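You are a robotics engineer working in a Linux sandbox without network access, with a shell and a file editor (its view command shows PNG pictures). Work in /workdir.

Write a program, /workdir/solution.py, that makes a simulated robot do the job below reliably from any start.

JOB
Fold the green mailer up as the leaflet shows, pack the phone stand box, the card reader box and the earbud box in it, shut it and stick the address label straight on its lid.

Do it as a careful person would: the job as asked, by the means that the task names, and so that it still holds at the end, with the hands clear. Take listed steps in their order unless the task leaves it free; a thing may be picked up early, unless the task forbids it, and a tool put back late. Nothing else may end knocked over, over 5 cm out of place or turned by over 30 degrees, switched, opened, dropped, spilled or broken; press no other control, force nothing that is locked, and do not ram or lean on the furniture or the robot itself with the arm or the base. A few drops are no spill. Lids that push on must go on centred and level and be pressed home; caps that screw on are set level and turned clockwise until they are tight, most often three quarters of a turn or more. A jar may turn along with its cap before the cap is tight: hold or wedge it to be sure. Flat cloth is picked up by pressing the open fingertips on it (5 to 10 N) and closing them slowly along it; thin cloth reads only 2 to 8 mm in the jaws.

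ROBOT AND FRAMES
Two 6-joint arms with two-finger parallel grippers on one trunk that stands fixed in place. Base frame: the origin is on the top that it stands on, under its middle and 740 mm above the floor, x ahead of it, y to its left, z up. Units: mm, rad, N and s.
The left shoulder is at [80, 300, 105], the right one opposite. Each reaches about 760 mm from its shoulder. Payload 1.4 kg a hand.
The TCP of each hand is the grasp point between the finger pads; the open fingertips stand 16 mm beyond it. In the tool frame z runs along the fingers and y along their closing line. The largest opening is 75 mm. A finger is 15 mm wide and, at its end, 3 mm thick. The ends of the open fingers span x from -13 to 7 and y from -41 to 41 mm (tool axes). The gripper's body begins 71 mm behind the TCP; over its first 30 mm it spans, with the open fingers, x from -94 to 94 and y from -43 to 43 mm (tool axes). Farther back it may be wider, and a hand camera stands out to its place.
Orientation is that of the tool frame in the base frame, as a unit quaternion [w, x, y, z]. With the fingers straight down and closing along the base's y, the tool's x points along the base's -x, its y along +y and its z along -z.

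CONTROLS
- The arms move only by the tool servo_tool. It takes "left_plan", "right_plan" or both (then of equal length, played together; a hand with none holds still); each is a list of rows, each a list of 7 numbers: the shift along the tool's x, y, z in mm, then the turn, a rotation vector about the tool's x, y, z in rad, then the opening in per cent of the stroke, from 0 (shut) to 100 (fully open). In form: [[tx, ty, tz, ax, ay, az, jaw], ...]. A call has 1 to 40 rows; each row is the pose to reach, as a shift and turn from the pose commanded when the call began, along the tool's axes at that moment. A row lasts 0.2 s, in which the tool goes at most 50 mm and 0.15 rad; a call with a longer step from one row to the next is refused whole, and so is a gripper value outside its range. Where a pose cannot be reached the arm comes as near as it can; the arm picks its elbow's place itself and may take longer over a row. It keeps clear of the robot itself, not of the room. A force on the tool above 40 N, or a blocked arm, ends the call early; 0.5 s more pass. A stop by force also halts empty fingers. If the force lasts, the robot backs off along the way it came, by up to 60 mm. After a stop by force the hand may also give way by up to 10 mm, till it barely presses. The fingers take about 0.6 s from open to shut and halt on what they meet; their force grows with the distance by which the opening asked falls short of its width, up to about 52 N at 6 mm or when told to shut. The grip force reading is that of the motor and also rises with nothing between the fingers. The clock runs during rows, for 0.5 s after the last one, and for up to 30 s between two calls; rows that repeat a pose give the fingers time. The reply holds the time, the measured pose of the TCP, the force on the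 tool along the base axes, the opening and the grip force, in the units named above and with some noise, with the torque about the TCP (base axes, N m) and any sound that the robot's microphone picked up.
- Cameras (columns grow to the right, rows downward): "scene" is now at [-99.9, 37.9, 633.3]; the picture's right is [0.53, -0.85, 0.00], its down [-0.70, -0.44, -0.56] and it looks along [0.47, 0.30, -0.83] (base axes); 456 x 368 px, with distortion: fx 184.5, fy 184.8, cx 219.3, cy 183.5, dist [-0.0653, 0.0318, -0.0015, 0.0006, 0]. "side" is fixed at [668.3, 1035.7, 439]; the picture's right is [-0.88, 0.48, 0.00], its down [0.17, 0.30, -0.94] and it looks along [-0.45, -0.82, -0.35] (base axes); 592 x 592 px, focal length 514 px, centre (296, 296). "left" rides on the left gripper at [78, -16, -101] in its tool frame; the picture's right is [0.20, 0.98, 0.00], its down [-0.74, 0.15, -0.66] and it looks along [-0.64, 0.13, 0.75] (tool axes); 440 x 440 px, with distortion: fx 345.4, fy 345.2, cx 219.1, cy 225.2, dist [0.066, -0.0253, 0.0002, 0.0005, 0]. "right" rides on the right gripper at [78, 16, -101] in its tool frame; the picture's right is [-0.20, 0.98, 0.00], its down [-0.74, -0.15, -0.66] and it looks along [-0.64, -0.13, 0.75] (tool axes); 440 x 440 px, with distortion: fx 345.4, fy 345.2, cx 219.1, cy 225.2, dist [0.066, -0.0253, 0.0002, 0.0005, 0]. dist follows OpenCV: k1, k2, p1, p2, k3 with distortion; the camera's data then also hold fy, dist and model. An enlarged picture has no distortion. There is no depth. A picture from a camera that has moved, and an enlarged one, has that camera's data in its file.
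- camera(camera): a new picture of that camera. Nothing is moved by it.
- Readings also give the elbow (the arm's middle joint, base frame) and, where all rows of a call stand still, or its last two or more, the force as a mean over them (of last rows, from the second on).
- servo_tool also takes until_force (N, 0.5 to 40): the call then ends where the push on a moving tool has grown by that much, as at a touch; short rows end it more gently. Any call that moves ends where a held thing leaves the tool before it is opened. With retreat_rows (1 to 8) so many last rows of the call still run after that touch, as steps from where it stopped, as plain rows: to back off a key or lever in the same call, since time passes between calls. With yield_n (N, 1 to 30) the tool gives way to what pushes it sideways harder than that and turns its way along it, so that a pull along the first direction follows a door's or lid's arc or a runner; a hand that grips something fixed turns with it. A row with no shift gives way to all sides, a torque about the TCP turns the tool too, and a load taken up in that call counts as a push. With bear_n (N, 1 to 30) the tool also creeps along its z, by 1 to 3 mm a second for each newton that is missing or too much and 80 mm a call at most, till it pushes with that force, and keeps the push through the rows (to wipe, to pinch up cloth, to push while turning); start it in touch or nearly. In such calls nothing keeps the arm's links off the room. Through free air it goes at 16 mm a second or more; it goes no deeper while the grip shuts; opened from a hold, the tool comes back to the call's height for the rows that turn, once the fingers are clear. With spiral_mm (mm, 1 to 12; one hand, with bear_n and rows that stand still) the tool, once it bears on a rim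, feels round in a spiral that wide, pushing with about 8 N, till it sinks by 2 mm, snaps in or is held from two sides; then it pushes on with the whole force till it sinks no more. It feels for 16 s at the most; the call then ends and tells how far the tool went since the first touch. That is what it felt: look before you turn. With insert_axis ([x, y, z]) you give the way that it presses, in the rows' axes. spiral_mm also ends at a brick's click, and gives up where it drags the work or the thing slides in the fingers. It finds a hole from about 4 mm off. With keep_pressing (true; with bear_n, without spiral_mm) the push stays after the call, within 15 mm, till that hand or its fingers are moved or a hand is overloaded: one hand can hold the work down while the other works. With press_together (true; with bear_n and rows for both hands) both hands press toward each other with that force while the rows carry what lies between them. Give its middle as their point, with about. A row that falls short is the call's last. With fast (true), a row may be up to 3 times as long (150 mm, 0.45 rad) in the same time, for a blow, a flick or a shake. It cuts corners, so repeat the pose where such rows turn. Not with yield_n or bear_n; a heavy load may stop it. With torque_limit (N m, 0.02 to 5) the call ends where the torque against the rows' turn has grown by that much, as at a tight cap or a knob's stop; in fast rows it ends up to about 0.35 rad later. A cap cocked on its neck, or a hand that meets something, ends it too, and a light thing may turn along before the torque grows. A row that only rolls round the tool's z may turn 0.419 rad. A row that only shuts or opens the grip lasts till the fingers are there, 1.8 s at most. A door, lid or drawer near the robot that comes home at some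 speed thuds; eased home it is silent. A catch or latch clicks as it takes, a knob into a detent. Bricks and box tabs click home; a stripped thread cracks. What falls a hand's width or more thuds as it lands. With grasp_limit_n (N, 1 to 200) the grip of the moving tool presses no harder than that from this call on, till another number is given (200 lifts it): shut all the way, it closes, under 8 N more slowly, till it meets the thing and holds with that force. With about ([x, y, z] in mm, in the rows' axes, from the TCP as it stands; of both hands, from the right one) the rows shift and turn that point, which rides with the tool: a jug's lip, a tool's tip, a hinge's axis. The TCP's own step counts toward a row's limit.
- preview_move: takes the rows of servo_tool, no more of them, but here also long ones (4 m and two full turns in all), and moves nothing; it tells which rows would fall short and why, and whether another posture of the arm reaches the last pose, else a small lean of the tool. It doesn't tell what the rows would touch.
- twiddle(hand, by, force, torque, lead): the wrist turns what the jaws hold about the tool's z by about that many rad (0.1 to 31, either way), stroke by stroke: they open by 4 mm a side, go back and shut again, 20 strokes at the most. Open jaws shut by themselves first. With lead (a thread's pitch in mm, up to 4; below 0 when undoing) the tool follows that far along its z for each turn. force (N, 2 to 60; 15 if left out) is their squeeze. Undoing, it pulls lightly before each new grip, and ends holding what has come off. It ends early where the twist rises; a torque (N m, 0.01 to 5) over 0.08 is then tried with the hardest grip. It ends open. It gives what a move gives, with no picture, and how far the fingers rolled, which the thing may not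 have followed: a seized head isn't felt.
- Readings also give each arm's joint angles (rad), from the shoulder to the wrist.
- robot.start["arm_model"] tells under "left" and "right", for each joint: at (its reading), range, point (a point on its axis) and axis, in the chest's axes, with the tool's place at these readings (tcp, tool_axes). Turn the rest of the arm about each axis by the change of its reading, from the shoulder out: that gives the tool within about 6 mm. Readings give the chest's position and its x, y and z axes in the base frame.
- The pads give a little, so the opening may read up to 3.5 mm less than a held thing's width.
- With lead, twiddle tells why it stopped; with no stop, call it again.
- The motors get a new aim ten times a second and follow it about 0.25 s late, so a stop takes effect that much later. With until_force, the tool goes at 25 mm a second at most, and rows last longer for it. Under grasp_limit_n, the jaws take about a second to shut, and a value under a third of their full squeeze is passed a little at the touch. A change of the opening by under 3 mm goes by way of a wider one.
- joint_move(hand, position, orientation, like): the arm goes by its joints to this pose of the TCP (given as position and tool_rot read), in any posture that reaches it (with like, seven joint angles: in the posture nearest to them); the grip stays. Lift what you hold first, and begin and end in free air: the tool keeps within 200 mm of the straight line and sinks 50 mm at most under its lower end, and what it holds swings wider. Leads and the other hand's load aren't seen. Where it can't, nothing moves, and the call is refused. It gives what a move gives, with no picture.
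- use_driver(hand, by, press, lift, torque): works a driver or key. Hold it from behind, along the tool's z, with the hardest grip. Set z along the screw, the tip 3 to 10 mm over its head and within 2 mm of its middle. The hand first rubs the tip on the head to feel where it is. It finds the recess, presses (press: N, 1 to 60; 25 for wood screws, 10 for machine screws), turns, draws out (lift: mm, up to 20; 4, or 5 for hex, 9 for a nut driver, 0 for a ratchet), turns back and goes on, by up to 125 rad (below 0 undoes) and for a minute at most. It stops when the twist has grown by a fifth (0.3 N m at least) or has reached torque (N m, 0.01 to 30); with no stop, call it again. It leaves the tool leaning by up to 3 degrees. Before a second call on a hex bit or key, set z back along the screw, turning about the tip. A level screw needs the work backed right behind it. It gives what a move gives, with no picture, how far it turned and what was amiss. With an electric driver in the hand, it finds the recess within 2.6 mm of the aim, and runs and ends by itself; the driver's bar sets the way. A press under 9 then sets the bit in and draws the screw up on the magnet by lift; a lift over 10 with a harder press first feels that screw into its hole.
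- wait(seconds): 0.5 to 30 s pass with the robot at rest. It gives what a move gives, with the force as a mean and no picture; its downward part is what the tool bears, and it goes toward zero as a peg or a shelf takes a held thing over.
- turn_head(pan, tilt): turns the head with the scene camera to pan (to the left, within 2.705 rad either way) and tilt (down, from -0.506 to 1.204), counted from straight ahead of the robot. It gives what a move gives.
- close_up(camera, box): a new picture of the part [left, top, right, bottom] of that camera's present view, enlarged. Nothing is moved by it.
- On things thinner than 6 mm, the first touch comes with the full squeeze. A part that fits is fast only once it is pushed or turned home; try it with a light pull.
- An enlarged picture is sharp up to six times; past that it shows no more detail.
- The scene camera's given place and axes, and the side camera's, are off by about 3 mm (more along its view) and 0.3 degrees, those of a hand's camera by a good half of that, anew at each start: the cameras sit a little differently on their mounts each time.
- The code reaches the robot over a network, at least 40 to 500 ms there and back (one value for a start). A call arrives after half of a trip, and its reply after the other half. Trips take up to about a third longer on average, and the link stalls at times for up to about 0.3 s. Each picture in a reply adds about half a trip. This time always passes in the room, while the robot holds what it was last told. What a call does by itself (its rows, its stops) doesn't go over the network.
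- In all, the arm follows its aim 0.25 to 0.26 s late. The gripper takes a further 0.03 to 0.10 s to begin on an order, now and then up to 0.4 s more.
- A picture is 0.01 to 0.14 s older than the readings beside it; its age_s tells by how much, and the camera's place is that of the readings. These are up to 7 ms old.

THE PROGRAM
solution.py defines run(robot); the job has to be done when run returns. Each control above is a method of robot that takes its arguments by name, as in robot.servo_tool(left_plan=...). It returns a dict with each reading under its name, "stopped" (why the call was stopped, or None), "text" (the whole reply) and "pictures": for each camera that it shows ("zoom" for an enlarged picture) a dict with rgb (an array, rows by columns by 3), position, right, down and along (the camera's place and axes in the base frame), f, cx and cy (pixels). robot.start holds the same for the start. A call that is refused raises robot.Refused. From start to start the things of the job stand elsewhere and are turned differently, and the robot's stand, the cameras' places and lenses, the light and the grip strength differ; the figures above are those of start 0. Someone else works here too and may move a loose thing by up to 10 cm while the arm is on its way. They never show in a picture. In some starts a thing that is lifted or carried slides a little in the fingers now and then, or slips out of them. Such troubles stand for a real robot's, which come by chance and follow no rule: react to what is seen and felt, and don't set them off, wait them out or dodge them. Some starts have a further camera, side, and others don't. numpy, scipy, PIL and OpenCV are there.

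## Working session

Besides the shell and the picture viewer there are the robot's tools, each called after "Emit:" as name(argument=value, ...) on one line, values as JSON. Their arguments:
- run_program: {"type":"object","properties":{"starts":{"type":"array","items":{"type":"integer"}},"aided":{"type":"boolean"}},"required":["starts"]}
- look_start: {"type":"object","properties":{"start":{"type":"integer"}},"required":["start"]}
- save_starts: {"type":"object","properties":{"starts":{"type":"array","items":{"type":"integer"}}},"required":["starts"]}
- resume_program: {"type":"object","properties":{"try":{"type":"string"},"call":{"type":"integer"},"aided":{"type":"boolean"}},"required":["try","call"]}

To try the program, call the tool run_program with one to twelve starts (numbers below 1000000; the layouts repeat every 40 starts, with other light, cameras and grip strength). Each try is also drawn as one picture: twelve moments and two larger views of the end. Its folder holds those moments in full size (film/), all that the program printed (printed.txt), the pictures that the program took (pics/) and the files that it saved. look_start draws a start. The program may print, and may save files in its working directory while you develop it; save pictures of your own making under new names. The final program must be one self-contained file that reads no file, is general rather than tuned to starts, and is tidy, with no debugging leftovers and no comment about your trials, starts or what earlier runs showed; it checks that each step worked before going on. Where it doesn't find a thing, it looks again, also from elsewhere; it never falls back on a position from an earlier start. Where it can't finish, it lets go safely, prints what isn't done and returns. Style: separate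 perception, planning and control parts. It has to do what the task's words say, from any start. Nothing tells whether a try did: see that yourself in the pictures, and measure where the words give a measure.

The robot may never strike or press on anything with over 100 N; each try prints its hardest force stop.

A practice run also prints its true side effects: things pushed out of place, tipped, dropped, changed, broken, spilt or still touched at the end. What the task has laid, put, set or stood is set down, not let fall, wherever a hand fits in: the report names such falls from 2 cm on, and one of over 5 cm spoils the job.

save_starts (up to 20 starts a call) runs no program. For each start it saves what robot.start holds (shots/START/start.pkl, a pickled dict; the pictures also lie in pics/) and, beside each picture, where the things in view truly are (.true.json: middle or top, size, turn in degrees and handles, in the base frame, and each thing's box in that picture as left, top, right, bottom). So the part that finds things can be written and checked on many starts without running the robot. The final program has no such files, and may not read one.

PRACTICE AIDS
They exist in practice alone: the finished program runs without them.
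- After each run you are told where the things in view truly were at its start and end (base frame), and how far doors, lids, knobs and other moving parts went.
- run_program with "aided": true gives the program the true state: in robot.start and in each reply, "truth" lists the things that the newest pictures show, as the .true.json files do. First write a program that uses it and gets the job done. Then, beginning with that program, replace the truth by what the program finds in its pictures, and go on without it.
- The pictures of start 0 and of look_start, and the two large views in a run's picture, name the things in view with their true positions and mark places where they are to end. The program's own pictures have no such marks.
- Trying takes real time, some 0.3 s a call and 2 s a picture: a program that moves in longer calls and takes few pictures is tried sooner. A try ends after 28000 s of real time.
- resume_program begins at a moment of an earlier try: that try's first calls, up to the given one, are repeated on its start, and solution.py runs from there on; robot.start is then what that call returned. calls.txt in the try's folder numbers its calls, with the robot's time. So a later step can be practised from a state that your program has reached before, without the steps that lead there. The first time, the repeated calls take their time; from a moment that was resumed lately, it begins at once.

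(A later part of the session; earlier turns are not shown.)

```bash
cd /workdir/dev; cat p4_plan.py
```

```text
# ----------------------------------------------------------------------------
# Planning, part 1: what is in the way. Things are prisms, the robot is balls.
# ----------------------------------------------------------------------------

FAR = 25.0  # clearances are not told apart beyond this
PILE = flat_pose(7, 0, np.pi / 2, CARD)  # where the boxes are piled in the mailer


class Solid:
    """A convex outline drawn out along the z of a pose."""

    def __init__(self, T, outline, low, high):
        self.pose, self.outline, self.low, self.high = T, np.asarray(outline, float), low, high
        self.back = inv(T).astype(np.float32)
        self.normals = (FAN.T @ self.back[:2, :3]).astype(np.float32)
        self.extents = ((self.outline - self.back[:2, 3]) @ FAN).max(0).astype(np.float32)[:, None]
        self.middle = apply(T, [*self.outline.mean(0), (low + high) / 2])
        self.radius = np.hypot(np.linalg.norm(self.outline - self.outline.mean(0), axis=1).max(), (high - low) / 2)

    @property
    def corners(self):
        return apply(self.pose, [(*xy, z) for xy in self.outline for z in (self.low, self.high)])

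    def clearance(self, centres, radii):
        """Which balls come near, and how near."""
        rise = np.abs(centres @ self.back[2, :3] + (self.back[2, 3] - (self.low + self.high) / 2)) - (self.high - self.low) / 2
        near = np.flatnonzero(rise - radii < FAR)
        rise = rise[near]
        aside = (self.normals @ centres[near].T - self.extents).max(0)
        return near, np.where((rise > 0) & (aside > 0), np.hypot(rise, aside), np.maximum(rise, aside)) - radii[near]


def rectangle(length, width):
    return np.array([(1, 1), (-1, 1), (-1, -1), (1, -1)]) * [length / 2, width / 2]


class Box(Solid):
    """A box of a length, width and height that stands on the plane of its pose."""

    def __init__(self, T, size):
        super().__init__(T, rectangle(*size[:2]), 0, size[2])
        self.size = size


def card_solids(place, angles):
    return {name: Solid(T, PANELS[name].outline, 0, CARD) for name, T in panel_poses(place, angles).items()}


def card_balls(place, angles):
    """Rows of centre and radius that cover the mailer roughly."""
    solids = card_solids(place, angles).values()
    return np.array([(*(solid.middle + (corner - solid.middle) * t), 22) for solid in solids for corner in solid.corners[::2] for t in (0.3, 0.65, 1)])


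def hand_balls():
    """Rows of x, y, z in the tool frame with the jaws shut, radius, and the side of the finger that carries the ball."""
    balls = []
    for side in (1, -1):
        corners = finger_points(0, side).reshape(len(FINGER), 4, 3)
        for z in (TIP, 8, 0, -8, -16, -24, -33, -42, -51):
            section = np.array([[np.interp(-z, -FINGER[:, 0], corners[:, i, k]) for k in range(3)] for i in range(4)])
            points = section if z > -10 else [*section, section[[0, 2]].mean(0), section[[1, 3]].mean(0)]
            balls += [(*p, 0, side) for p in points]
        balls += [(x, side * 13, -58, 14, side) for x in (-82, -57, -31, -5)]
    balls += [(x, y, -68, 14, 0) for x in (-85, -57, -31, -5) for y in (-31, 0, 31)]
    balls += [(-44, 0, z, 34, 0) for z in (-100, -130, -160)] + [(-82, 0, -88, 22, 0)]
    return np.array(balls, float)


HAND = hand_balls()
ARM_RADII = np.array([20, 7, 7, 7, 7, 35, 35, 32, 36, 34, 34, 34, 34, 38, 46, 38, 38, 38, 40])
TIP_RANGE = np.r_[TIP - HAND[:, 2], np.full(len(ARM_RADII), 120.0)]
# Balls are blown up the more, the farther they are from the fingertips, for the doubt in their place.
RADII = (np.r_[HAND[:, 3], ARM_RADII] + np.clip(TIP_RANGE / 25, 0, 4)).astype(np.float32)
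IS_TIP = TIP_RANGE < 10
IS_FINGER = np.r_[HAND[:, 4] != 0, np.zeros(len(ARM_RADII), bool)] & (TIP_RANGE < 62)
COARSE = np.flatnonzero((RADII > 6) | (TIP_RANGE == 0) | (TIP_RANGE == 24) | (TIP_RANGE == 49))
POLE = np.array([(0, 0, 20, 48), (0, 0, 65, 38)] + [(-155 * t, 0, 100 + 430 * t, 24) for t in np.linspace(0, 1, 16)]
                + [(-160, 0, 570, 25), (-150, 0, 630, 75)], float)


def arm_balls(kin, q, opening):
    """Centres of the balls of hand and arm, for true joint angles."""
    T, places, turns = kin.chain(q)
    local = HAND[:, :3] + np.outer(HAND[:, 4], EY) * opening / 2
    camera = np.array([84, -17 * kin.side, -108])
    local = np.vstack([local, camera, np.linspace((56, -13 * kin.side, -109), (2, -5 * kin.side, -110), 4)])
    hand = local @ np.swapaxes(T[..., :3, :3], -1, -2) + T[..., None, :3, 3]
    shoulder, elbow, wrist, centre = (places[..., i, :] for i in range(1, 5))
    under = -kin.side * turns[..., 4, :]
    fore = (wrist - elbow) / np.hypot(kin.FORE, kin.CRANK)
    crank = elbow + 58 * np.cross(fore, turns[..., 2, :]) + 25 * fore
    links = [centre - 55 * under, centre - 85 * under, (wrist + centre) / 2 - 35 * under, wrist]
    links += [wrist + (crank - wrist) * t for t in (0.2, 0.4, 0.6, 0.8, 1.0)] + [elbow]
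    links += [elbow + (shoulder - elbow) * t for t in (0.25, 0.5, 0.75, 1.0)]
    return np.concatenate([hand, np.stack(links, -2)], -2).astype(np.float32)


def coarse(centres):
    """Rows of centre and radius that stand for an arm, in one pose or many, as an obstacle."""
    centres = centres[..., COARSE, :]
    return np.c_[centres.reshape(-1, 3), np.broadcast_to(np.maximum(RADII[COARSE], 10), centres.shape[:-1]).ravel()]


def distance_to_balls(points, balls):
    """How far each point lies from the nearest of some balls."""
    power = np.c_[-2 * balls[:, :3], (balls[:, :3] ** 2).sum(1) - (balls[:, 3] + 20) ** 2].T
    parts = np.array_split(np.c_[points, np.ones(len(points), np.float32)], 1 + len(points) * len(balls) // 200000)
    nearest = balls[np.concatenate([(part @ power).argmin(1) for part in parts])]
    return np.linalg.norm(points - nearest[:, :3], axis=1) - nearest[:, 3]


def thinned(balls):
    """The same balls without those that nearly coincide with others."""
    return balls[np.unique(np.round(balls / [7, 7, 7, 2]), axis=0, return_index=True)[1]]


def clearance(centres, solids, touch=(), grip=()):
    """The least clearance of each of some arm poses from the table and some solids.

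    The fingertips may touch what is named in `touch`, the whole fingers what is named in `grip`."""
    count = len(centres)
    flat, radii = centres.reshape(-1, 3), np.tile(RADII, count)
    least = np.minimum(flat[:, 2] - radii, FAR)
    if "table" in touch:
        least[np.tile(IS_TIP, count)] = FAR
    low, high = centres.min(0).min(0) - 60, centres.max(0).max(0) + 60
    for name, solid in solids.items():
        if np.linalg.norm(np.clip(solid.middle, low, high) - solid.middle) < solid.radius:
            near, free = solid.clearance(flat, radii)
            if name in touch or name in grip:
                free[(IS_FINGER if name in grip else IS_TIP)[near % len(RADII)]] = FAR
            least[near] = np.minimum(least[near], free)
    return least.reshape(count, -1).min(1)


def ball_clearance(centres, balls):
    """The least clearance of each of some arm poses from some lists of balls."""
    free = distance_to_balls(centres[:, COARSE].reshape(-1, 3), np.vstack(balls).astype(np.float32))
    return (free.reshape(len(centres), -1) - np.maximum(RADII[COARSE], 10)).min(1)


def load_clearance(T, load, solids, balls=()):
    """The least clearance of some points of the tool frame, in each of some tool poses."""
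    points = (load @ np.swapaxes(T[:, :3, :3], 1, 2) + T[:, None, :3, 3]).reshape(-1, 3).astype(np.float32)
    balls = np.vstack([POLE, *balls])
    least = np.minimum(points[:, 2], (np.linalg.norm(points[:, None] - balls[:, :3], axis=2) - balls[:, 3]).min(1))
    for solid in solids.values():
        near, free = solid.clearance(points, np.zeros(len(points)))
        least[near] = np.minimum(least[near], free)
    return np.minimum(least.reshape(len(T), -1).min(1), FAR)


def foot_plate(kin):
    return np.float32([(kin.base[0] + 5, kin.base[1] + y, 20) for y in np.linspace(-130, 130, 7)])


def robot_clearance(kin, centres, balls=()):
    """How far each arm pose keeps from the pole and some balls, and its hand from its own foot plate and upper arm."""
    mine = COARSE[COARSE < len(HAND) + 7]
    plate = foot_plate(kin)
    column = np.concatenate([centres[:, -4:], np.broadcast_to(plate, (len(centres), *plate.shape))], 1)
    distance = np.linalg.norm(centres[:, mine, None] - column[:, None], axis=-1) - np.float32([48, 48, 48, 68] + [50] * len(plate))
    return np.minimum((distance.min(2) - RADII[mine]).min(1), ball_clearance(centres, [POLE, *balls]))


# ----------------------------------------------------------------------------
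# Planning, part 2: choosing tool poses and ways through free air
# ----------------------------------------------------------------------------

def tool_axes(bearing, dip, roll=0.0):
    """Tool axes for fingers that point along a bearing and dip under the level, all in degrees.

    With no roll the camera is uppermost and the jaws close levelly; at 90 they close in the upright plane."""
    a, b, c = (np.radians(v)[..., None] for v in np.broadcast_arrays(*map(np.float64, (bearing, dip, roll))))
    ahead = np.cos(a) * EX + np.sin(a) * EY
    z, up = np.cos(b) * ahead - np.sin(b) * EZ, np.sin(b) * ahead + np.cos(b) * EZ
    x = np.cos(c) * up + np.sin(c) * np.cross(z, up)
    return np.stack([x, np.cross(z, x), z], -1).reshape(-1, 3, 3)


def grid(*values):
    return [v.ravel() for v in np.meshgrid(*values, indexing="ij")]


def all_axes(dips):
    """Tool axes spread evenly over all bearings and rolls."""
    bearings = [np.linspace(0, 360, max(1, int(26 * np.cos(np.radians(dip)))), endpoint=False) for dip in dips]
    return np.vstack([tool_axes(*grid(b, dip, np.arange(0, 360, 18))) for b, dip in zip(bearings, dips)])


ANY_AXES = all_axes((90, 77, 64, 51, 38, 25, 12))


def poses_at(axes_, point, spot):
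    """The tool poses with these axes that put a spot of the tool at a point."""
    T = np.zeros((len(axes_), 4, 4))
    T[:, :3, :3], T[:, 3, 3] = axes_, 1
    T[:, :3, 3] = point - (axes_ @ np.asarray(spot, float)[..., None])[..., 0]
    return T


def tip_corners(opening, side):
    """Corners of one fingertip, or with side 0 of both."""
    return np.vstack([finger_points(opening, s)[0] for s in ((side,) if side else (1, -1))])


def touching(axes_, point, push, opening=0.0, side=0):
    """The tool poses in which a fingertip, pushing along a direction, just meets a face at a point."""
    corners = tip_corners(opening, side)
    lead = ((push @ axes_) @ (corners - corners.mean(0)).T).max(1)
    return poses_at(axes_, point - lead[:, None] * push, corners.mean(0))


class Station:
    """One stop of a move: the tool poses to choose from, in the mailer's frame, and what holds there."""

    def __init__(self, poses, opening, angles, touch=(), grip=(), push=None, spot=(0, 0, TIP), bias=0.0, tag=None, keep=False, press=0.0):
        self.poses, self.opening, self.angles = poses, opening, angles
        self.touch, self.grip, self.push, self.spot, self.tag = touch, grip, push, np.array(spot, float), tag
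        self.bias = np.broadcast_to(bias, len(poses))
        self.keep = keep  # the choice made at the station before holds here too
        self.place = None  # where the mailer lies by then, if it is moved
        self.things = {}  # the things that have been moved by then
        self.press = press  # how hard the fingertips are pressed down
        self.swing = 1.2  # how far a joint may turn on the way here
        self.pose = None

    def like(self, poses, **changes):
        other = Station(poses, self.opening, self.angles, self.touch, self.grip, None, self.spot, keep=True)
        other.__dict__.update(changes)
        return other


class Room:
    """The arms' models, the mailer's place and the other things, as a plan sees them."""

    def __init__(self, kins, place, things):
        self.kins, self.place, self.things = kins, place, things
        self.table, self.fixtures = np.float32(rectangle(2000, 2000)), {}
        self.filled = 0.0  # how high the boxes are piled in the mailer
        self.caution = 0.0  # how much more room the arms leave the robot
        self.barred = []  # hands and joint angles to which no way was found

    def solids(self, angles, place=None):
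        place = self.place if place is None else place
        pile = {"pile": Box(place @ PILE, (100, 55, self.filled))} if self.filled else {}
        return {**self.fixtures, **self.things, **pile, **card_solids(place, angles)}

    def at(self, place):
        """The same room with the mailer lying elsewhere."""
        room = copy.copy(self)
        room.place = place
        return room

    def without(self, *names):
        room = copy.copy(self)
        room.things = {name: thing for name, thing in self.things.items() if name not in names}
        return room

    def inland(self, point):
        """How far a point lies within the table's edge."""
        return cv2.pointPolygonTest(self.table, (float(point[0]), float(point[1])), True)

    def card_clearance(self, place, angles):
        """How far the mailer keeps from tipping off the table and from the other things, and its raised parts from the robot."""
        fixed = np.vstack([POLE, [(*kin.base[:2], z, r) for kin in self.kins.values() for z, r in ((45, 50), (105, 68))]])
        loose = [np.linspace(thing.corners, np.roll(thing.corners, 2, 0), 5).reshape(-1, 3) for thing in self.things.values()]
        loose = np.vstack([np.zeros((0, 3)), *loose, *[np.maximum(points * [1, 1, 0.5], points * [1, 1, 0]) for points in loose]])
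        points = blank_points(place, angles)
        least = min(self.inland(apply(place, (-20, 0, 0))) - 40, FAR, *(
            solid.clearance(points, np.zeros(len(points)))[1].min(initial=FAR) for solid in self.fixtures.values()))
        for solid in card_solids(place, angles).values():
            balls = np.vstack([np.c_[loose, np.zeros(len(loose))], fixed[:len(fixed) * (solid.corners[:, 2].max() > 12)]])
            least = solid.clearance(balls[:, :3], balls[:, 3])[1].min(initial=least)
        return least

    def standing_room(self, angles, box):
        """How far a box on the table keeps from the robot's feet and all other things."""
        rim = np.linspace(box.corners[::2], np.roll(box.corners[::2], 1, 0), 6).reshape(-1, 3) + EZ
        feet = np.vstack([POLE[:1], *[[(*xyz, 42) for xyz in foot_plate(kin)] for kin in self.kins.values()]])
        least = (np.linalg.norm(rim[:, None, :2] - feet[:, :2], axis=2) - feet[:, 3]).min()
        for solid in self.solids(angles).values():
            least = solid.clearance(rim, np.zeros(len(rim)))[1].min(initial=least)
        return min(least, self.inland(box.middle) - 40)

    def place_at(self, station):
        return self.place if station.place is None else station.place

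    def rate(self, hand, station, which, balls=()):
        """The cost of some of a station's poses, endless where they cannot be taken, and their joint angles."""
        kin, T = self.kins[hand], self.place_at(station) @ station.poses[which]
        q, slack = kin.solve(T)[0], kin.slack(T)
        cost = np.full(len(T), np.inf)
        for barred in (each for whose, each in self.barred if whose == hand):
            slack[np.abs(q - barred).max(1) < 0.3] = 0
        ok = np.flatnonzero((slack > 0.04) & (np.abs(q[:, 4] - np.pi / 2) < 1.35) & np.isfinite(station.bias[which]))
        if len(ok):
            centres = arm_balls(kin, q[ok], station.opening)
            free = clearance(centres, {**self.solids(station.angles, station.place), **station.things}, station.touch, station.grip)
            ok, centres, free = ok[free > 0], centres[free > 0], free[free > 0]
        if len(ok):
            if station.press:
                centres = arm_balls(kin, q[ok] + kin.yielding(q[ok], -station.press * EZ, station.spot), station.opening)
            apart = robot_clearance(kin, centres, balls) - self.caution
            cost[ok] = np.where(apart > 0, 3 * np.exp(-free / 5) + 3 * np.exp(-np.abs(apart) / 9), np.inf)
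            cost[ok] += 2 * np.exp(-slack[ok] / 0.08) + station.bias[which][ok]
        return cost, q

    def chain(self, hand, stations, balls=(), turn=0.42):
        """Picks one pose at each station so that the tool turns little between them. Returns the cost."""
        trail, which, total, q = [], None, None, None
        for before, station in zip([None] + stations, stations):
            if before is None:
                which, origin = np.arange(len(station.poses)), None
                total, q = self.rate(hand, station, which, balls)
            elif station.keep:
                cost, q_now = self.rate(hand, station, which, balls)
                origin, total, q = np.arange(len(which)), total + np.where(np.abs(q_now - q).max(1) < station.swing, cost, np.inf), q_now
            else:
                a, b = before.poses[which, :3, :3].reshape(-1, 9), station.poses[:, :3, :3].reshape(-1, 9)
                apart = np.sqrt(np.maximum(3 - a @ b.T, 0))
                which = np.flatnonzero(apart.min(0) < turn)
                cost, q_now = self.rate(hand, station, which, balls)
                which, cost, q_now = (v[np.isfinite(cost)] for v in (which, cost, q_now))
                apart = apart[:, which]
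                jump = np.abs(q[:, None, 3:] - q_now[None, :, 3:]).max(2)
                ways = np.where((apart < turn) & (jump < 0.8), total[:, None] + 6 * apart ** 2 + 2 * jump ** 2, np.inf)
                origin, total, q = ways.argmin(0), ways.min(0) + cost, q_now
            best = np.argsort(total)[:250]
            best = best[np.isfinite(total[best])]
            if not len(best):
                self.stuck, self.trail = len(trail), trail
                return np.inf
            which, total, q = which[best], total[best], q[best]
            trail.append((which, None if origin is None else origin[best]))
        at = 0
        for station, (which, origin) in zip(stations[::-1], trail[::-1]):
            station.pose = station.poses[which[at]]
            at = None if origin is None else origin[at]
        return total[0] / len(stations)

    def sweep(self, hand, stations):
        """The balls that an arm passes through at its chosen poses."""
        kin = self.kins[hand]
        return thinned(np.vstack([coarse(arm_balls(kin, kin.solve(self.place_at(s) @ s.pose)[0], s.opening)) for s in stations]))


def best_first(start, options, remaining, budget):
    """The steps that lead from a place on the table to one where nothing remains to be gone, or None.

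    options(place) gives the cost, the end and the maker of each step; only so many makers are asked."""
    order, seen = itertools.count(), set()
    queue = [(0, next(order), 0, start, [], None)]
    while queue and budget:
        _, _, spent, place, steps, make = heapq.heappop(queue)
        cell = (*np.round(place[:2, 3] / 20), round(yaw_of(place) / 0.12))
        if cell in seen and remaining(place) > 0:
            continue
        if make:
            steps, budget = steps + [make()], budget - 1
            if steps[-1] is None:
                continue
        if remaining(place) <= 0:
            return steps
        seen.add(cell)
        for cost, end, make in options(place):
            heapq.heappush(queue, (spent + cost + 2 * remaining(end), next(order), spent + cost, end, steps, make))
    return None


def route(kin, start, goal, openings, solids, balls, rng, caution, load=None):
    """True joint angles and jaw openings to pass through from start to goal in free air, or None.

    A tree of free ways grows from either end till the two meet. The load is points of what the hand carries, in the tool frame."""
    swings, ends, margin = np.array([450, 450, 400, 300, 220, 130]), np.array([start, goal]), 13

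    def free(q, opening):
        centres = arm_balls(kin, q, opening)
        least = np.minimum(clearance(centres, solids), robot_clearance(kin, centres, balls) - 6 - caution)
        return least if load is None else np.minimum(least, load_clearance(kin.forward(q), load, solids, balls))

    def advance(a, b, jaws):
        """The free part of the straight way between two postures, and whether that is all of it."""
        q = np.linspace(a, b, 2 + int(np.abs(a - b) @ swings / 22))
        wanted = np.minimum((at_ends - 1.5 + np.abs(q[:, None] - ends) @ swings / 30).min(1), margin)
        for first in range(0, len(q), 20):
            part = slice(first, first + 20)
            blocked = np.any([free(q[part], jaw) < wanted[part] for jaw in set(jaws)], 0)
            if blocked.any():
                return q[:first + blocked.argmax()], False
        return q, True

    def aim(end, count):
        """A posture to grow towards: at first one that is drawn back or raised, later any."""
        q = trees[end][rng.integers(len(trees[end])) * (count > 5)][0]
        if count < 6 or rng.random() < 0.4:
            T = kin.forward(q)
            way = (60 * EZ - 30 * T[:3, 2], -70 * T[:3, 2], 150 * EZ)[count // 2] if count < 6 else rng.normal(40 * EZ, 70)
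            q = kin.solve(shift(way) @ T)[0]
        else:
            q = q + (ends[1 - end] - q) * rng.random() + rng.normal((0, -0.25, 0, 0, 0, 0), (0.5, 0.4, 0.5, 0.6, 0.6, 0.7))
        return np.clip(q, np.maximum(kin.low + 0.06, [-9, -9, -9, -9, 0.22, -9]), np.minimum(kin.high - 0.06, [9, 9, 9, 9, 2.92, 9]))

    def nearest(tree, q):
        return tree[np.argmin([np.linalg.norm((node[0] - q) * swings) for node in tree])]

    def branch(node):
        return [node] + branch(node[2]) if node else []

    at_ends = np.array([free(ends[[end]], openings[end])[0] for end in (0, 1)])
    trees = [[(ends[end], openings[end], None)] for end in (0, 1)]
    way = [trees[0][0], trees[1][0]] if advance(start, goal, openings)[1] else None
    for count in range(900 * (way is None)):
        end, margin = count % 2, 13 if count < 400 else 6
        target = aim(end, count)
        parent = nearest(trees[end], target)
        q, whole = advance(parent[0], target, [openings[end]])
        if whole or len(q) > 4:
            trees[end].append((q[-1 if whole else -2], openings[end], parent))
            pair = [trees[end][-1], nearest(trees[1 - end], trees[end][-1][0])]
            q, whole = advance(pair[1][0], pair[0][0], openings)
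            if whole:
                way = branch(pair[end])[::-1] + branch(pair[1 - end])
                break
            if len(q) > 4:
                trees[1 - end].append((q[-2], openings[1 - end], pair[1]))
    stops, at = [], 0
    while way and at < len(way) - 1:
        at = next(i for i in range(len(way) - 1, at, -1) if i == at + 1 or advance(way[at][0], way[i][0], (way[at][1], way[i][1]))[1])
        stops.append(way[at][:2])
    return stops or None
```

```bash
cd /workdir/dev; sed -n 1,420p p5_moves.py
```

```text
# ----------------------------------------------------------------------------
# Planning, part 3: the folds as stations in the mailer's frame
# ----------------------------------------------------------------------------

SIDES = {"+": 1, "-": -1}
OVERFOLD = 151.0
PRESS = 25.0  # N with which the card is held on the table
BITE = 17.0  # how far from a free edge a panel is pushed
# Flaps that are first lifted by a pinch: their length, and the places along the crease where an edge can be had.
FLAPS = {"front": (65.0, (-75, -50, -25, 25, 50, 75)), "inner+": (65.5, (0,)), "inner-": (65.5, (0,))}


def opposite(tag):
    return "-" if tag == "+" else "+"


def rest_after(angle):
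    """Where a crease comes to rest after it has been bent to an angle for a moment."""
    return 5 + max(angle - 17, 0) / 1.8


def outward(name):
    """The way from a flat panel's crease to its free edge."""
    return np.cross(EZ, PANELS[name].axis)


def bearing_of(v):
    return np.degrees(np.arctan2(v[1], v[0]))


def face(name, angles, flat):
    """Where a flat place on a panel's outer face lies at these angles, and the way into the card there."""
    T = panel_poses(np.eye(4), angles)[name]
    return apply(T, (flat[0], flat[1], 0)), T[:3, 2]


def moved(poses, by):
    """The poses shifted by a vector, or each by its own."""
    poses = poses.copy()
    poses[:, :3, 3] += by
    return poses


def wall_at(angles, wall, angle):
    """The angles with a wall folded. Far over, the floor's corners bend its ears back."""
    back = -np.interp(angle, (118, 128, 149, 158), (0, 22, 45, 71))
    return {**angles, wall: angle, **{f"{wall} ear{tag}": min(back, angles.get(f"{wall} ear{tag}", 0)) for tag in SIDES}}


def side_at(angles, tag, outer, roll):
    """The angles with an outer wall raised and its inner wall rolled over by so much in all, which draws the other walls upright."""
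    ears = {ear: max(angles.get(ear, 0), outer) for ear in ("front ear" + tag, "back ear" + tag)}
    inner, walls = np.interp(roll, (0, 45, 165, 179, 180), (0, 38, 125, 120, 99)), {"front": 90, "back": 90} if roll > 95 else {}
    return {**angles, **ears, **walls, "outer" + tag: outer, "top" + tag: roll - inner, "inner" + tag: inner}


def poke(name, angles, flat, short=0.0, axes_=ANY_AXES, by_edge=False, **more):
    """A station at which the shut fingertips push on a panel's outer face, or stand short of it.

    By a free edge, fingers that would not get under the panel push on that edge with their flank."""
    point, push = face(name, angles, flat)
    poses, fits = touching(axes_, point, push), axes_[:, :, 2] @ push > (-0.5 if push[2] > 0.4 else -0.2)
    if by_edge:
        edge, tip = face(name, angles, flat + BITE * outward(name)[:2])[0], tip_corners(0, 0)
        along, hinge = unit(edge - point), unit(np.cross(edge - point, push))
        flank = tip + (np.vstack([finger_points(0, side)[1] for side in (1, -1)]) - tip) * np.clip(edge[2] - 4, 6, BITE) / 21
        ahead = np.einsum("nij,ni->nj", axes_, np.cross(axes_[:, :, 2], hinge))
        low, high = (corners[(ahead @ corners.T).argmax(1)] for corners in (tip, flank))
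        ridge = np.einsum("nij,nj->ni", axes_, low - high)
        slope = np.degrees(np.arctan2(-ridge @ push, -ridge @ along))
        on_edge = poses_at(axes_, edge, high)
        on_edge[:, :3, 3] += np.outer((point - on_edge[:, :3] @ [1, 0, TIP - 8, 1]) @ hinge, hinge)
        poses = np.where((slope > 0)[:, None, None], on_edge, poses)
        fits = (slope < 80) & (slope > -130) & (np.abs(axes_[:, :, 2] @ hinge) < 0.8)
        more.setdefault("grip", (name,))
        push = unit(push - along * max(push[2] - 0.3, 0) * 1.6)
    away = unit(push * [1, 1, 0]) if push[2] > 0 and by_edge else push
    return Station(moved(poses, -short * away), 0.0, angles, touch=(name,), push=None if short else push,
                   spot=(1, 0, TIP), bias=np.where(fits, 0.0, np.inf), **more)


def pinch(name, angles, along, most):
    """Lifts a flat flap: one fingertip presses the card down by the crease, the other takes the edge round."""
    panel, u, length = PANELS[name], outward(name), FLAPS[name][0]
    opening, inner = length + 9.5, panel.pivot * [1, 1, 0] + along * panel.axis - 4.5 * u
    lean, flip = grid(np.radians(np.arange(-24, 25, 8)), (1, -1))
    upright = np.array([rot(u * a) @ axes(-EZ, y=u * f) for a, f in zip(lean, flip)])
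    flaps = (name, panel.parent, "outer+", "outer-")

    def at(roll, height, width, **more):
        turned = rot(panel.axis * np.radians(roll)) @ upright
        spots = np.c_[np.where(lean * flip > 0, -4, 6) * (lean != 0) + (lean == 0), -flip * width / 2, np.full(len(flip), TIP)]
        shape = {**angles, name: max(angles.get(name, 0), roll + 3)}
        return Station(poses_at(turned, inner + height * EZ, spots), width, shape, touch=("table", *flaps), grip=(name,), **more)

    return [at(0, 60, opening, bias=12 * lean ** 2 + (55 - most) / 4, tag="above"), at(0, 14, opening, keep=True, tag="near"),
            at(-6, 8, opening, keep=True), at(0, CARD, opening, keep=True, tag="down", press=PRESS)] + \
        [at(roll, CARD, length + 4, keep=True, tag="lift", press=PRESS) for roll in np.linspace(0, most, 6)[1:]]


def by_wall(angles, states):
    """Takes the front wall between the fingers and leads the mailer through some states, each a tag, a place and angles."""
    along, lean, flip = grid(np.arange(-75, 76, 25), np.radians(np.arange(-48, 49, 12)), (1, -1))
    turned = np.array([rot(EX * a) @ axes(-EZ, y=EX * f) for a, f in zip(lean, flip)])
    poses = poses_at(turned, np.c_[np.full(len(lean), HALF_X), along, np.full(len(lean), 28)], (0, 0, TIP))
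    held = Station(poses, CARD, {**angles, "front": 90}, grip=("front", "front ear+", "front ear-"))

    def astride(shape, **more):
        wide = np.clip(24 + 66 * np.cos(np.radians(shape["front"])), 30, FULL)
        at = moved(poses, (wide / 2 - 9 - 6 * (shape["front"] > 75)) * EX - 6 * (shape["front"] < 60) * EZ)
        return held.like(at, opening=wide, angles=shape, tag="astride", **more), held.like(moved(at, 55 * EZ), opening=wide, angles=shape, tag="above", **more)

    stations = [*astride(angles)[::-1], held.like(poses, tag="grip")]
    stations[0].keep, stations[0].bias = False, 3 * lean ** 2 + np.abs(along) / 100
    for tag, place, shape in states:
        T = turn_about(PANELS["front"].pivot, PANELS["front"].axis * np.radians(shape["front"] - 90))
        stations.append(held.like(T @ poses, place=place, angles=shape, tag=tag, touch=("table",)))
    return stations + list(astride({**shape, "front": 90 if states[0][0] == "over" else max(angles["front"], 45)}, place=place))


def slide_by_wall(angles, path):
    return by_wall(angles, [("slide", place, {**angles, "front": 90}) for place in path])


def bend_front(angles, place, most):
    states = [("over", place, wall_at(angles, "front", a)) for a in np.linspace(90, most, 5)[1:]]
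    return by_wall(angles, states + [("upright", place, {**angles, "front": 90, "front ear+": -18, "front ear-": -18})])


def crease_back(angles, place, most):
    """Tips the floor up round the back crease, and sets it down again with the back wall at the angle it has kept."""
    def tipped(tag, angle, back):
        T = place @ turn_about(PANELS["back"].pivot, -PANELS["back"].axis * np.radians(angle))
        return tag, T, {**angles, "back": back, "front": 90 - min(angle / 4, 12)}

    rest = rest_after(most)
    return by_wall(angles, [tipped("up", a, a) for a in np.linspace(0, most, 7)[1:]] + [tipped("down", a, rest) for a in np.linspace(rest, 0, 4)])


def curl_side(angles, tag):
    """Pushes a lifted inner wall over till it takes the outer wall up with it; nearer its crease if that has gone soft."""
    name, s = "inner" + tag, SIDES[tag]
    first = angles.get("outer" + tag, 0), angles.get("top" + tag, 0) + angles.get(name, 0)
    stations = drawn_back(poke(name, angles, (0, s * (240 - BITE)), short=12, by_edge=True, grip=(), tag="near"), 40)
    for outer, roll, y in ((0, 0, 240 - BITE), (2, 36, 240 - BITE), (6, 50, 221), (15, 55, 214), (37, 44, 210), (60, 38, 208), (80, 35, 208)):
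        shape = side_at(angles, tag, max(outer, first[0]), max(roll, first[1]))
        y -= np.interp(first[1], (30, 55), (0, 22)) * (y < 215)
        stations.append(poke(name, shape, (0, s * y), by_edge=y > 215))
    return stations


def drawn_back(station, by):
    """A station and, before it, the same tool poses drawn back along the fingers."""
    first = station.like(moved(station.poses, -by * station.poses[:, :3, 2]), bias=station.bias, keep=False, tag="above")
    return [first, station.like(station.poses, tag=station.tag)]


def fold_back(angles, along, reach, most):
    """Folds the creased back wall far over by pushing on the lid just beyond its crease; the lid leads a little."""
    contact, first, name = (-reach, along), angles["back"], "lid" if reach > 128 else "back"
    stations = drawn_back(poke(name, angles, contact, short=8, tag="near"), 50)
    for a in np.linspace(first, most, 2 + int((most - first) / 12)):
        lead = min(0.22 * min(a - first, 9 + 0.46 * a), 2.1 * (OVERFOLD - a))
        stations.append(poke(name, {**wall_at(angles, "back", a), "lid": lead * (name == "lid")}, contact))
    return stations


def fold_ear(angles, name, goal=138.0):
    """Pushes an ear round, low down, where the push hardly bends its wall; past square it also draws the ear from the wall."""
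    flat, first = (78 * (1 if "front" in name else -1), 147 * SIDES[name[-1]]), angles.get(name, 0)
    stations = [poke(name, angles, flat, short=16, tag="near")]
    for a in np.linspace(first, goal, 2 + int((goal - first) / 22)):
        stations.append(poke(name, {**angles, name: a}, flat))
        pull = panel_poses(np.eye(4), stations[-1].angles)[name][:3, :3] @ [np.sign(flat[0]) * -0.6, SIDES[name[-1]], 0]
        stations[-1].poses = moved(stations[-1].poses, np.interp(a, (70, 130), (0, 5)) * pull)
    return stations


def fold_wing(angles, name, goal):
    """Pushes a wing round; the lid gives a little to the push."""
    flat, first = (-180, 134 * SIDES[name[-1]]), angles.get(name, 0)
    stations = [poke(name, angles, flat, short=16, tag="near"), poke(name, angles, flat)]
    for a in np.linspace(first, goal, 2 + int((goal - first) / 22))[1:]:
        stations.append(poke(name, {**angles, name: a, "lid": angles.get("lid", 0) + 7 * np.cos(np.radians(a))}, flat))
    return stations


def bend_tuck(angles, s, most):
    """Takes the tuck flap by one side and bends it."""
    lean, flip = grid(np.radians(np.arange(-40, 41, 10)), (1, -1))
    grips = poses_at(np.array([rot(EZ * a) @ axes(-s * EY, y=EZ * f) for a, f in zip(lean, flip)]), np.array([-277, s * 69, CARD / 2]), (1, 0, TIP))
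    first, rest = angles.get("tuck", 0), rest_after(most)

    def at(tuck, opening=CARD, out=0, **more):
        shape = {**angles, "tuck": tuck}
        return Station(panel_poses(np.eye(4), shape)["tuck"] @ moved(grips, s * out * EY), opening, shape, grip=("tuck", "lid"), keep=True, **more)

    stations = [at(first, 44, 50, tag="above", bias=2 * lean ** 2), at(first, 44, tag="astride"), at(first, tag="grip")]
    stations[0].keep = False
    stations += [at(a, tag="bend") for a in (*np.linspace(first, most, 5)[1:], (most + rest) / 2, rest)]
    return stations + [at(rest, 26, tag="astride"), at(rest, 26, 44, tag="above")]


def tuck_in(angles, side):
    """One fingertip bends the tuck flap in. The other comes to bear on the lid, and takes it down once the flap is in the box."""
    lean, y = grid(np.radians(np.arange(-48, 49, 8)), (-40, -20, 0, 20, 40))
    first = angles.get("lid", 0), angles.get("tuck", 0)

    def at(lid, tuck, slope=None, opening=None, short=0.0, by="tuck", **more):
        shape = {**angles, "lid": lid, "tuck": tuck}
        (point, push), (rear, down) = face("tuck", shape, (-287, 0)), face("lid", shape, (-210, 0))
        across = unit(point - rear) if slope is None else rot(EY * np.radians(slope)) @ EX
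        opening = np.linalg.norm(point - rear) if opening is None else opening
        turned = np.array([rot(across * a) @ axes(np.cross(EY, across), y=side * across) for a in lean])
        finger, point, push = (side, point, push) if by == "tuck" else (-side, rear, down)
        poses = moved(touching(turned, point - short * push, push, opening, finger), np.outer(y, EY))
        return Station(poses, opening, shape, touch=("tuck", "lid"), grip=("tuck", "lid") if tuck > 80 else (),
                       spot=tip_corners(opening, finger).mean(0), keep=True, **more)

    stations = [at(*first, -10, 74, short=18, bias=3 * lean ** 2 + np.abs(y) / 40, tag="near")]
    stations[0].keep = False
    stations += [at(max(lid, first[0]), max(tuck, first[1]), -10, opening, tag="bend") for lid, tuck, opening in (
        (*first, 74), (5, 72, 72), (12, 88, 66), (20, 104, 56))]
    stations += [at(max(lid, first[0]), tuck, tag="bend") for lid, tuck in ((28, 116), (42, 119), (54, 121), (63, 121), (71, 121))]
    stations += [at(73, 108, 22, 58, by="lid", tag="free"), at(76, 103, 6, 70, by="lid", tag="free"), at(83, 97, 4, 70, by="lid", tag="free")]
    return stations + [at(90, 90, 4, 70, by="lid", tag="shut"), at(90, 90, 4, 70, short=45, by="lid", tag="off")]


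LABEL_BEND = (0, 15.3, 0)  # the label's overhang bends about this line along its x


def carry_label(angles, source, targets):
    """Takes the label by a corner of its overhang, peels it off and lays it at one of some poses, all in the mailer's frame.

    The fingers lie in the plane of the overhang, bent up. The far edge droops and sticks first, so they come down in an arc round that."""
    bearing, flip, up, lay, target = grid(np.arange(-100, 101, 10), (90, -90), np.radians((0, 12, 24, 36, 48, 60, 70, 78)), np.radians((12, 24, 36)), np.arange(len(targets)))
    grips, targets = poses_at(tool_axes(bearing - 90, 0, flip), np.array([34, 35, 0]), (1, 0, TIP)), np.array(targets)[target]
    taken, peeling, peeled, laid = (T @ np.array([turn_about(LABEL_BEND, EX * a) for a in np.unique(turns)])[np.unique(turns, return_inverse=True)[1]] @ grips
                                    for T, turns in ((source, up), (source, 1.08 * up), (source, 1.18 * up), (targets, lay)))
    under = moved(taken, np.outer(np.sin(up), 4 * source[:3, 1] - 19.7 * EZ) + EZ)
    length, back = LABEL_BEND[1] + LABEL.size[1] / 2, -laid[:, :3, 2]
    bias = (bearing / 70) ** 2 + (up - 0.35) ** 2 + 2 * lay + target * 0.1

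    def lowered(height):
        return moved(laid, (height + 1) * EZ - (length - np.sqrt(length ** 2 - np.clip(height - 10, 0, 45) ** 2)) * targets[:, :3, 1])

    stations = [Station(moved(under, 28 * source[:3, 1] + 5 * EZ), 32.0, angles, bias=bias, tag="above")]
    stations += [Station(poses, opening, angles, grip=("label", "lid"), keep=True, tag=tag) for poses, opening, tag in (
        (under, 32.0, "under"), (taken, 0.0, "take"), (moved(peeling, 40 * EZ), 0.0, "peel"), (moved(peeled, 90 * EZ), 0.0, "peel"),
        *((lowered(height), 0.0, "lay") for height in (90, 55, 45, 35, 20, 0)),
        (moved(laid, 5 * EZ), 10.0, "open"), (moved(laid, 5 * EZ + 28 * back), 10.0, "off"), (moved(laid, 25 * EZ + 50 * back), 10.0, "off"))]
    stations[5].swing = np.inf
    return stations


def roll_side(angles, tag):
    """One fingertip rolls the inner wall over and down while the other comes to back the outer wall.

    An inner wall whose crease has gone soft would not take the outer wall up, so then the fingertip raises that first.
    The hand leans along the wall, so that in the end its palm can press the fold down between the fingers."""
    name, s = "inner" + tag, SIDES[tag]
    lean, x = grid(np.radians((48, 50)), (-24, -30))
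    walls = (name, "top" + tag, "outer" + tag, "front ear" + tag, "back ear" + tag)
    first = angles.get("outer" + tag, 0), angles.get("top" + tag, 0) + angles.get(name, 0)

    def at(outer, roll, tilt, y=None, short=0.0, **more):
        shape = side_at(angles, tag, max(outer, first[0]), max(roll, first[1]))
        tilt, y = np.radians(tilt), y or np.interp(roll, (52, 100, 135), (201, 207, 210))
        across = s * np.cos(tilt) * EY - np.sin(tilt) * EZ
        point, push = face(name if y > 175 else "outer" + tag, shape, (0, s * y))
        back, back_push = face("outer" + tag, shape, (0, s * 150))
        opening = min(FULL, (back - point) @ back_push / (across @ back_push) + np.interp(roll, (60, 125, 180), (14, 3, 0)))
        if y < 190:
            opening = np.interp(outer, (30, 90), (8, 30))
        turned = np.array([rot(across * s * a) @ axes(np.cross(across, s * EX), y=-s * across) for a in lean])
        corners = finger_points(opening, s)[0]
        poses = touching(turned, point - short * push, push, opening, s)
        return Station(moved(poses, np.outer(x, EX)), opening, shape, touch=walls, grip=walls[:5 if roll > 115 else 0 if short else 1 if y > 190 else 3],
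                       push=None if short else push, spot=corners.mean(0), **more)

    if first[1] > 48:
        way = [(outer, 0, 54, 161) for outer in np.linspace(first[0], 91, 4)] + [(90, 0, 50, 180), (90, 80, 40, 195), (90, 100, 26)]
    else:
        tilts = np.interp((0, 0.3, 0.6, 0.8, 1), (0, 1), (np.clip(112 - sum(first), 30, 60), 26))
        way = list(zip((first[0], 78, 90, 90, 90), (0, 24, 48, 76, 100), tilts))
    way += [(90, 118, 20), (90, 135, 14), (90, 150, 8), (90, 165, 3)]
    stations = [at(*way[0], short=16, bias=-lean, tag="near")] + [at(*each, keep=True) for each in way]
    last = at(90, 179, 0, keep=True, tag="squeeze")
    return stations + [last, last.like(last.poses, opening=32.0, tag="open"), last.like(moved(last.poses, 46 * EZ + 15 * EX), opening=32.0, tag="off")]


def transfer(angles, size, source, targets, rise):
    """Takes a box across its width from one pose to one of some others, over which it comes down by a shift, all in the mailer's frame."""
    turn, lean, target = grid(np.arange(4) if size[0] < 60 else (0, 2), np.radians(np.arange(-45, 46, 9)), np.arange(len(targets)))
    grips = poses_at(np.array([rot(EZ * t * np.pi / 2) @ rot(EY * a) @ axes(-EZ, y=EY) for t, a in zip(turn, lean)]),
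                     np.outer(4 + 6 * np.abs(lean), EZ), (1, 0, TIP))
    taken, put = source @ grips, np.array(targets)[target] @ grips
    wide, snug = min(size[1] + 22, FULL), size[1] + 9
    return [Station(moved(taken, 45 * EZ), wide, angles, bias=5 * lean ** 2 + target * 0.02, tag="above")] + [
        Station(poses, opening, angles, touch=("table",), grip=("pile",), keep=True, tag=tag) for poses, opening, tag in (
            (taken, wide, "take"), (moved(taken, 40 * EZ), size[1], "lifted"), (moved(put, rise), size[1], "over"),
            (moved(put, 14 * EZ), size[1], "near"), (put, snug, "put"), (moved(put, rise), snug, "off"))]


HOLD_AXES = all_axes((90, 77, 64, 51, 40, 28))[::2]


def drag(room, angles, name, by):
    """Draws a box over the table by a shift, with the shut fingertips on its top."""
    box, back = room.things[name], inv(room.place)
    poses = touching(HOLD_AXES, apply(back @ box.pose, box.size[2] * EZ), -EZ)
    first = Station(moved(poses, 25 * EZ), 0.0, angles, touch=(name,), bias=3 * (1 + poses[:, 2, 2]), tag="above")
    ways = np.linspace((0, 0, 0), by, 2 + int(np.linalg.norm(by) / 50))
    return [first] + [first.like(moved(poses, back[:3, :3] @ way), things={name: Box(shift(way) @ box.pose, box.size)}) for way in (*ways, by + 25 * EZ)]


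def hold_down(room, places, during, under="floor"):
    """Presses a panel down with the shut fingers at one of some places, the first being liked best, during another hand's stations."""
    places = [xy for xy in places if room.inland(apply(room.place, (*xy, 0))) > 8]
    if not places:
        return None
    height = face("lid", during[-1].angles, (-190, 0))[0][2] if under == "lid" else CARD + room.filled
    poses = np.vstack([touching(HOLD_AXES, np.array([x, y, height]), -EZ) for x, y in places])
    bias = 3 * (1 + poses[:, 2, 2]) + np.repeat(np.arange(len(places)), len(HOLD_AXES)) * 0.5
    picked = sorted({0, *np.linspace(len(during) // 2, len(during) - 1, 4).astype(int)})
    stations = []
    for each in (during[i] for i in picked[::-1]):
        T = panel_poses(np.eye(4), each.angles)["back" if under == "back" else "floor"]
        stations.append(Station(T @ poses, 0.0, each.angles, touch=(under, "outer+", "outer-", "table", under + " ear+", under + " ear-"),
                                bias=0.0 if stations else bias, keep=bool(stations), tag="down", press=PRESS))
        stations[-1].place = each.place
    return stations + [stations[-1].like(moved(poses, 14 * EZ), tag="near")]


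def hold_ear(angles, name, during):
    """Takes a back ear from above and presses it on the floor, so that the back wall is upright during another hand's stations."""
    s, (lean, flip) = SIDES[name[-1]], grid(np.radians(np.arange(-10, 81, 10)), (1, -1))
    grips = poses_at(np.array([rot(-s * EZ * a) @ axes(EX, y=EZ * f) for a, f in zip(lean, flip)]), np.array([-98, s * 136, CARD / 2]), (1, 0, TIP))
    upright = {"back": 91, name: np.clip(angles[name], 75, 100)}
    brushed = {"outer" + name[-1]: min(angles["outer" + name[-1]], 50), "top" + name[-1]: 0, "inner" + name[-1]: 15}

    def at(shape, opening=CARD, out=0, **more):
        poses = panel_poses(np.eye(4), shape)[name] @ moved(grips, -out * grips[:, :3, 2])
        return Station(poses, opening, {**shape, **brushed}, touch=("back",), grip=(name,), keep=True, **more)

    stations = [at({**each.angles, **upright}, tag="down", press=20) for each in during[::-4]]
    stations[0].keep, stations[0].bias = False, (lean - 0.5) ** 2
    return stations + [at(angles, tag="grip"), at(angles, 30, tag="astride"), at(angles, 30, 45, tag="near")]


def back_stop(during):
    """Stands the shut fingers behind the back wall, so that the mailer cannot slide from another hand's stations."""
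    y = apply(during[-1].pose, (0, 0, TIP))[1]
    stop = poke("back", during[0].angles, (-86, y), short=1.5, axes_=HOLD_AXES, tag="stop")
    return [stop, stop.like(moved(stop.poses, -18 * EX), tag="near")]


def dab_label(angles, height):
    """Presses on the nine parts of the label in turn."""
    spots = [LABEL_SPOT + np.array([30 * i, 33 * j * (-1) ** i]) for i in (1, 0, -1) for j in (-1, 0, 1)]
    first = Station(touching(HOLD_AXES, np.r_[spots[0], height + 14], -EZ), 0.0, angles, touch=("lid",), bias=3 * (1 + HOLD_AXES[:, 2, 2]))
    return [first] + [first.like(touching(HOLD_AXES, np.r_[spot, height], -EZ), press=10) for spot in spots]


def places(*each, sides=(1,)):
    return [flat_pose(x, y * side, np.radians(yaw) * side) for x, y, yaw in each for side in sides]


# Places for the mailer at which the arms' joints allow a move; some come with their mirror images.
BOTH = (1, -1)
FLAT_PLACES = places((355, 20, -20), (345, 35, -25), (320, 20, -20), (355, 80, -20), sides=BOTH) + places((310, 0, 0))
BACK_PLACES = places((365, -80, -20), (345, -110, -25), (335, -60, -80), (320, -80, -90), (365, -90, 0), sides=BOTH)
EAR_PLACES = places((310, 0, 0), (335, 0, 0)) + places((320, 20, -20), sides=BOTH)
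SIDE_PLACES = {tag: places((310, 0, 170), (300, -30, 180), (340, 0, 160), (300, -30, -160), (335, 20, 140), (300, 70, 152), sides=[-s]) for tag, s in SIDES.items()}
WING_PLACES = {tag: places((300, 0, 0), (300, 70, 0), (290, 90, 180), (280, -95, 150), (290, 60, -30), sides=[-s]) for tag, s in SIDES.items()}
PACK_PLACES = places((280, 0, -140), (290, 50, -100), (300, 90, -50), sides=BOTH)
LID_PLACES = places((290, -90, -150), (325, -80, -130), (345, 80, -30), (290, -110, 0), sides=BOTH)
WORK_PLACES = [FLAT_PLACES[0], EAR_PLACES[0], SIDE_PLACES["+"][0], SIDE_PLACES["-"][0]]


GOOD_PLAN = 2.8  # plans that cost more than this leave little room for error


class Plan:
    """Which hand works along which stations, and where the other holds the mailer."""

    def __init__(self, cost, hand, stations, holder=None):
        self.cost, self.hand, self.stations, self.holder = cost, hand, stations, holder


def other(hand):
    return HANDS[1 - HANDS.index(hand)]


def side_of(room, hand):
    """On which side of the mailer a hand works when the arms do not cross."""
    return np.sign(room.kins[hand].side * room.place[1, 1])


def plan_move(room, variants, holds=None):
    """The best of some variants of a move, each a list of stations, with either hand; None if there is none.

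    holds(stations) gives the stations of the hand that keeps the mailer still meanwhile."""
    found = []
    for hand in HANDS:
        for stations in variants(side_of(room, hand)):
            cost = room.chain(hand, stations)
            if np.isfinite(cost):
                found.append(Plan(cost, hand, stations))
    best = None
    for plan in sorted(found, key=lambda p: p.cost)[:5]:
        if best is not None and plan.cost > best.cost - 0.5:
            break
        if holds is not None:
            plan.holder = holds(plan.stations, side_of(room, plan.hand))
            plan.cost += 0.5 * room.chain(other(plan.hand), plan.holder, [room.sweep(plan.hand, plan.stations)]) if plan.holder else np.inf
        if plan.cost < (np.inf if best is None else best.cost):
            best = plan
```

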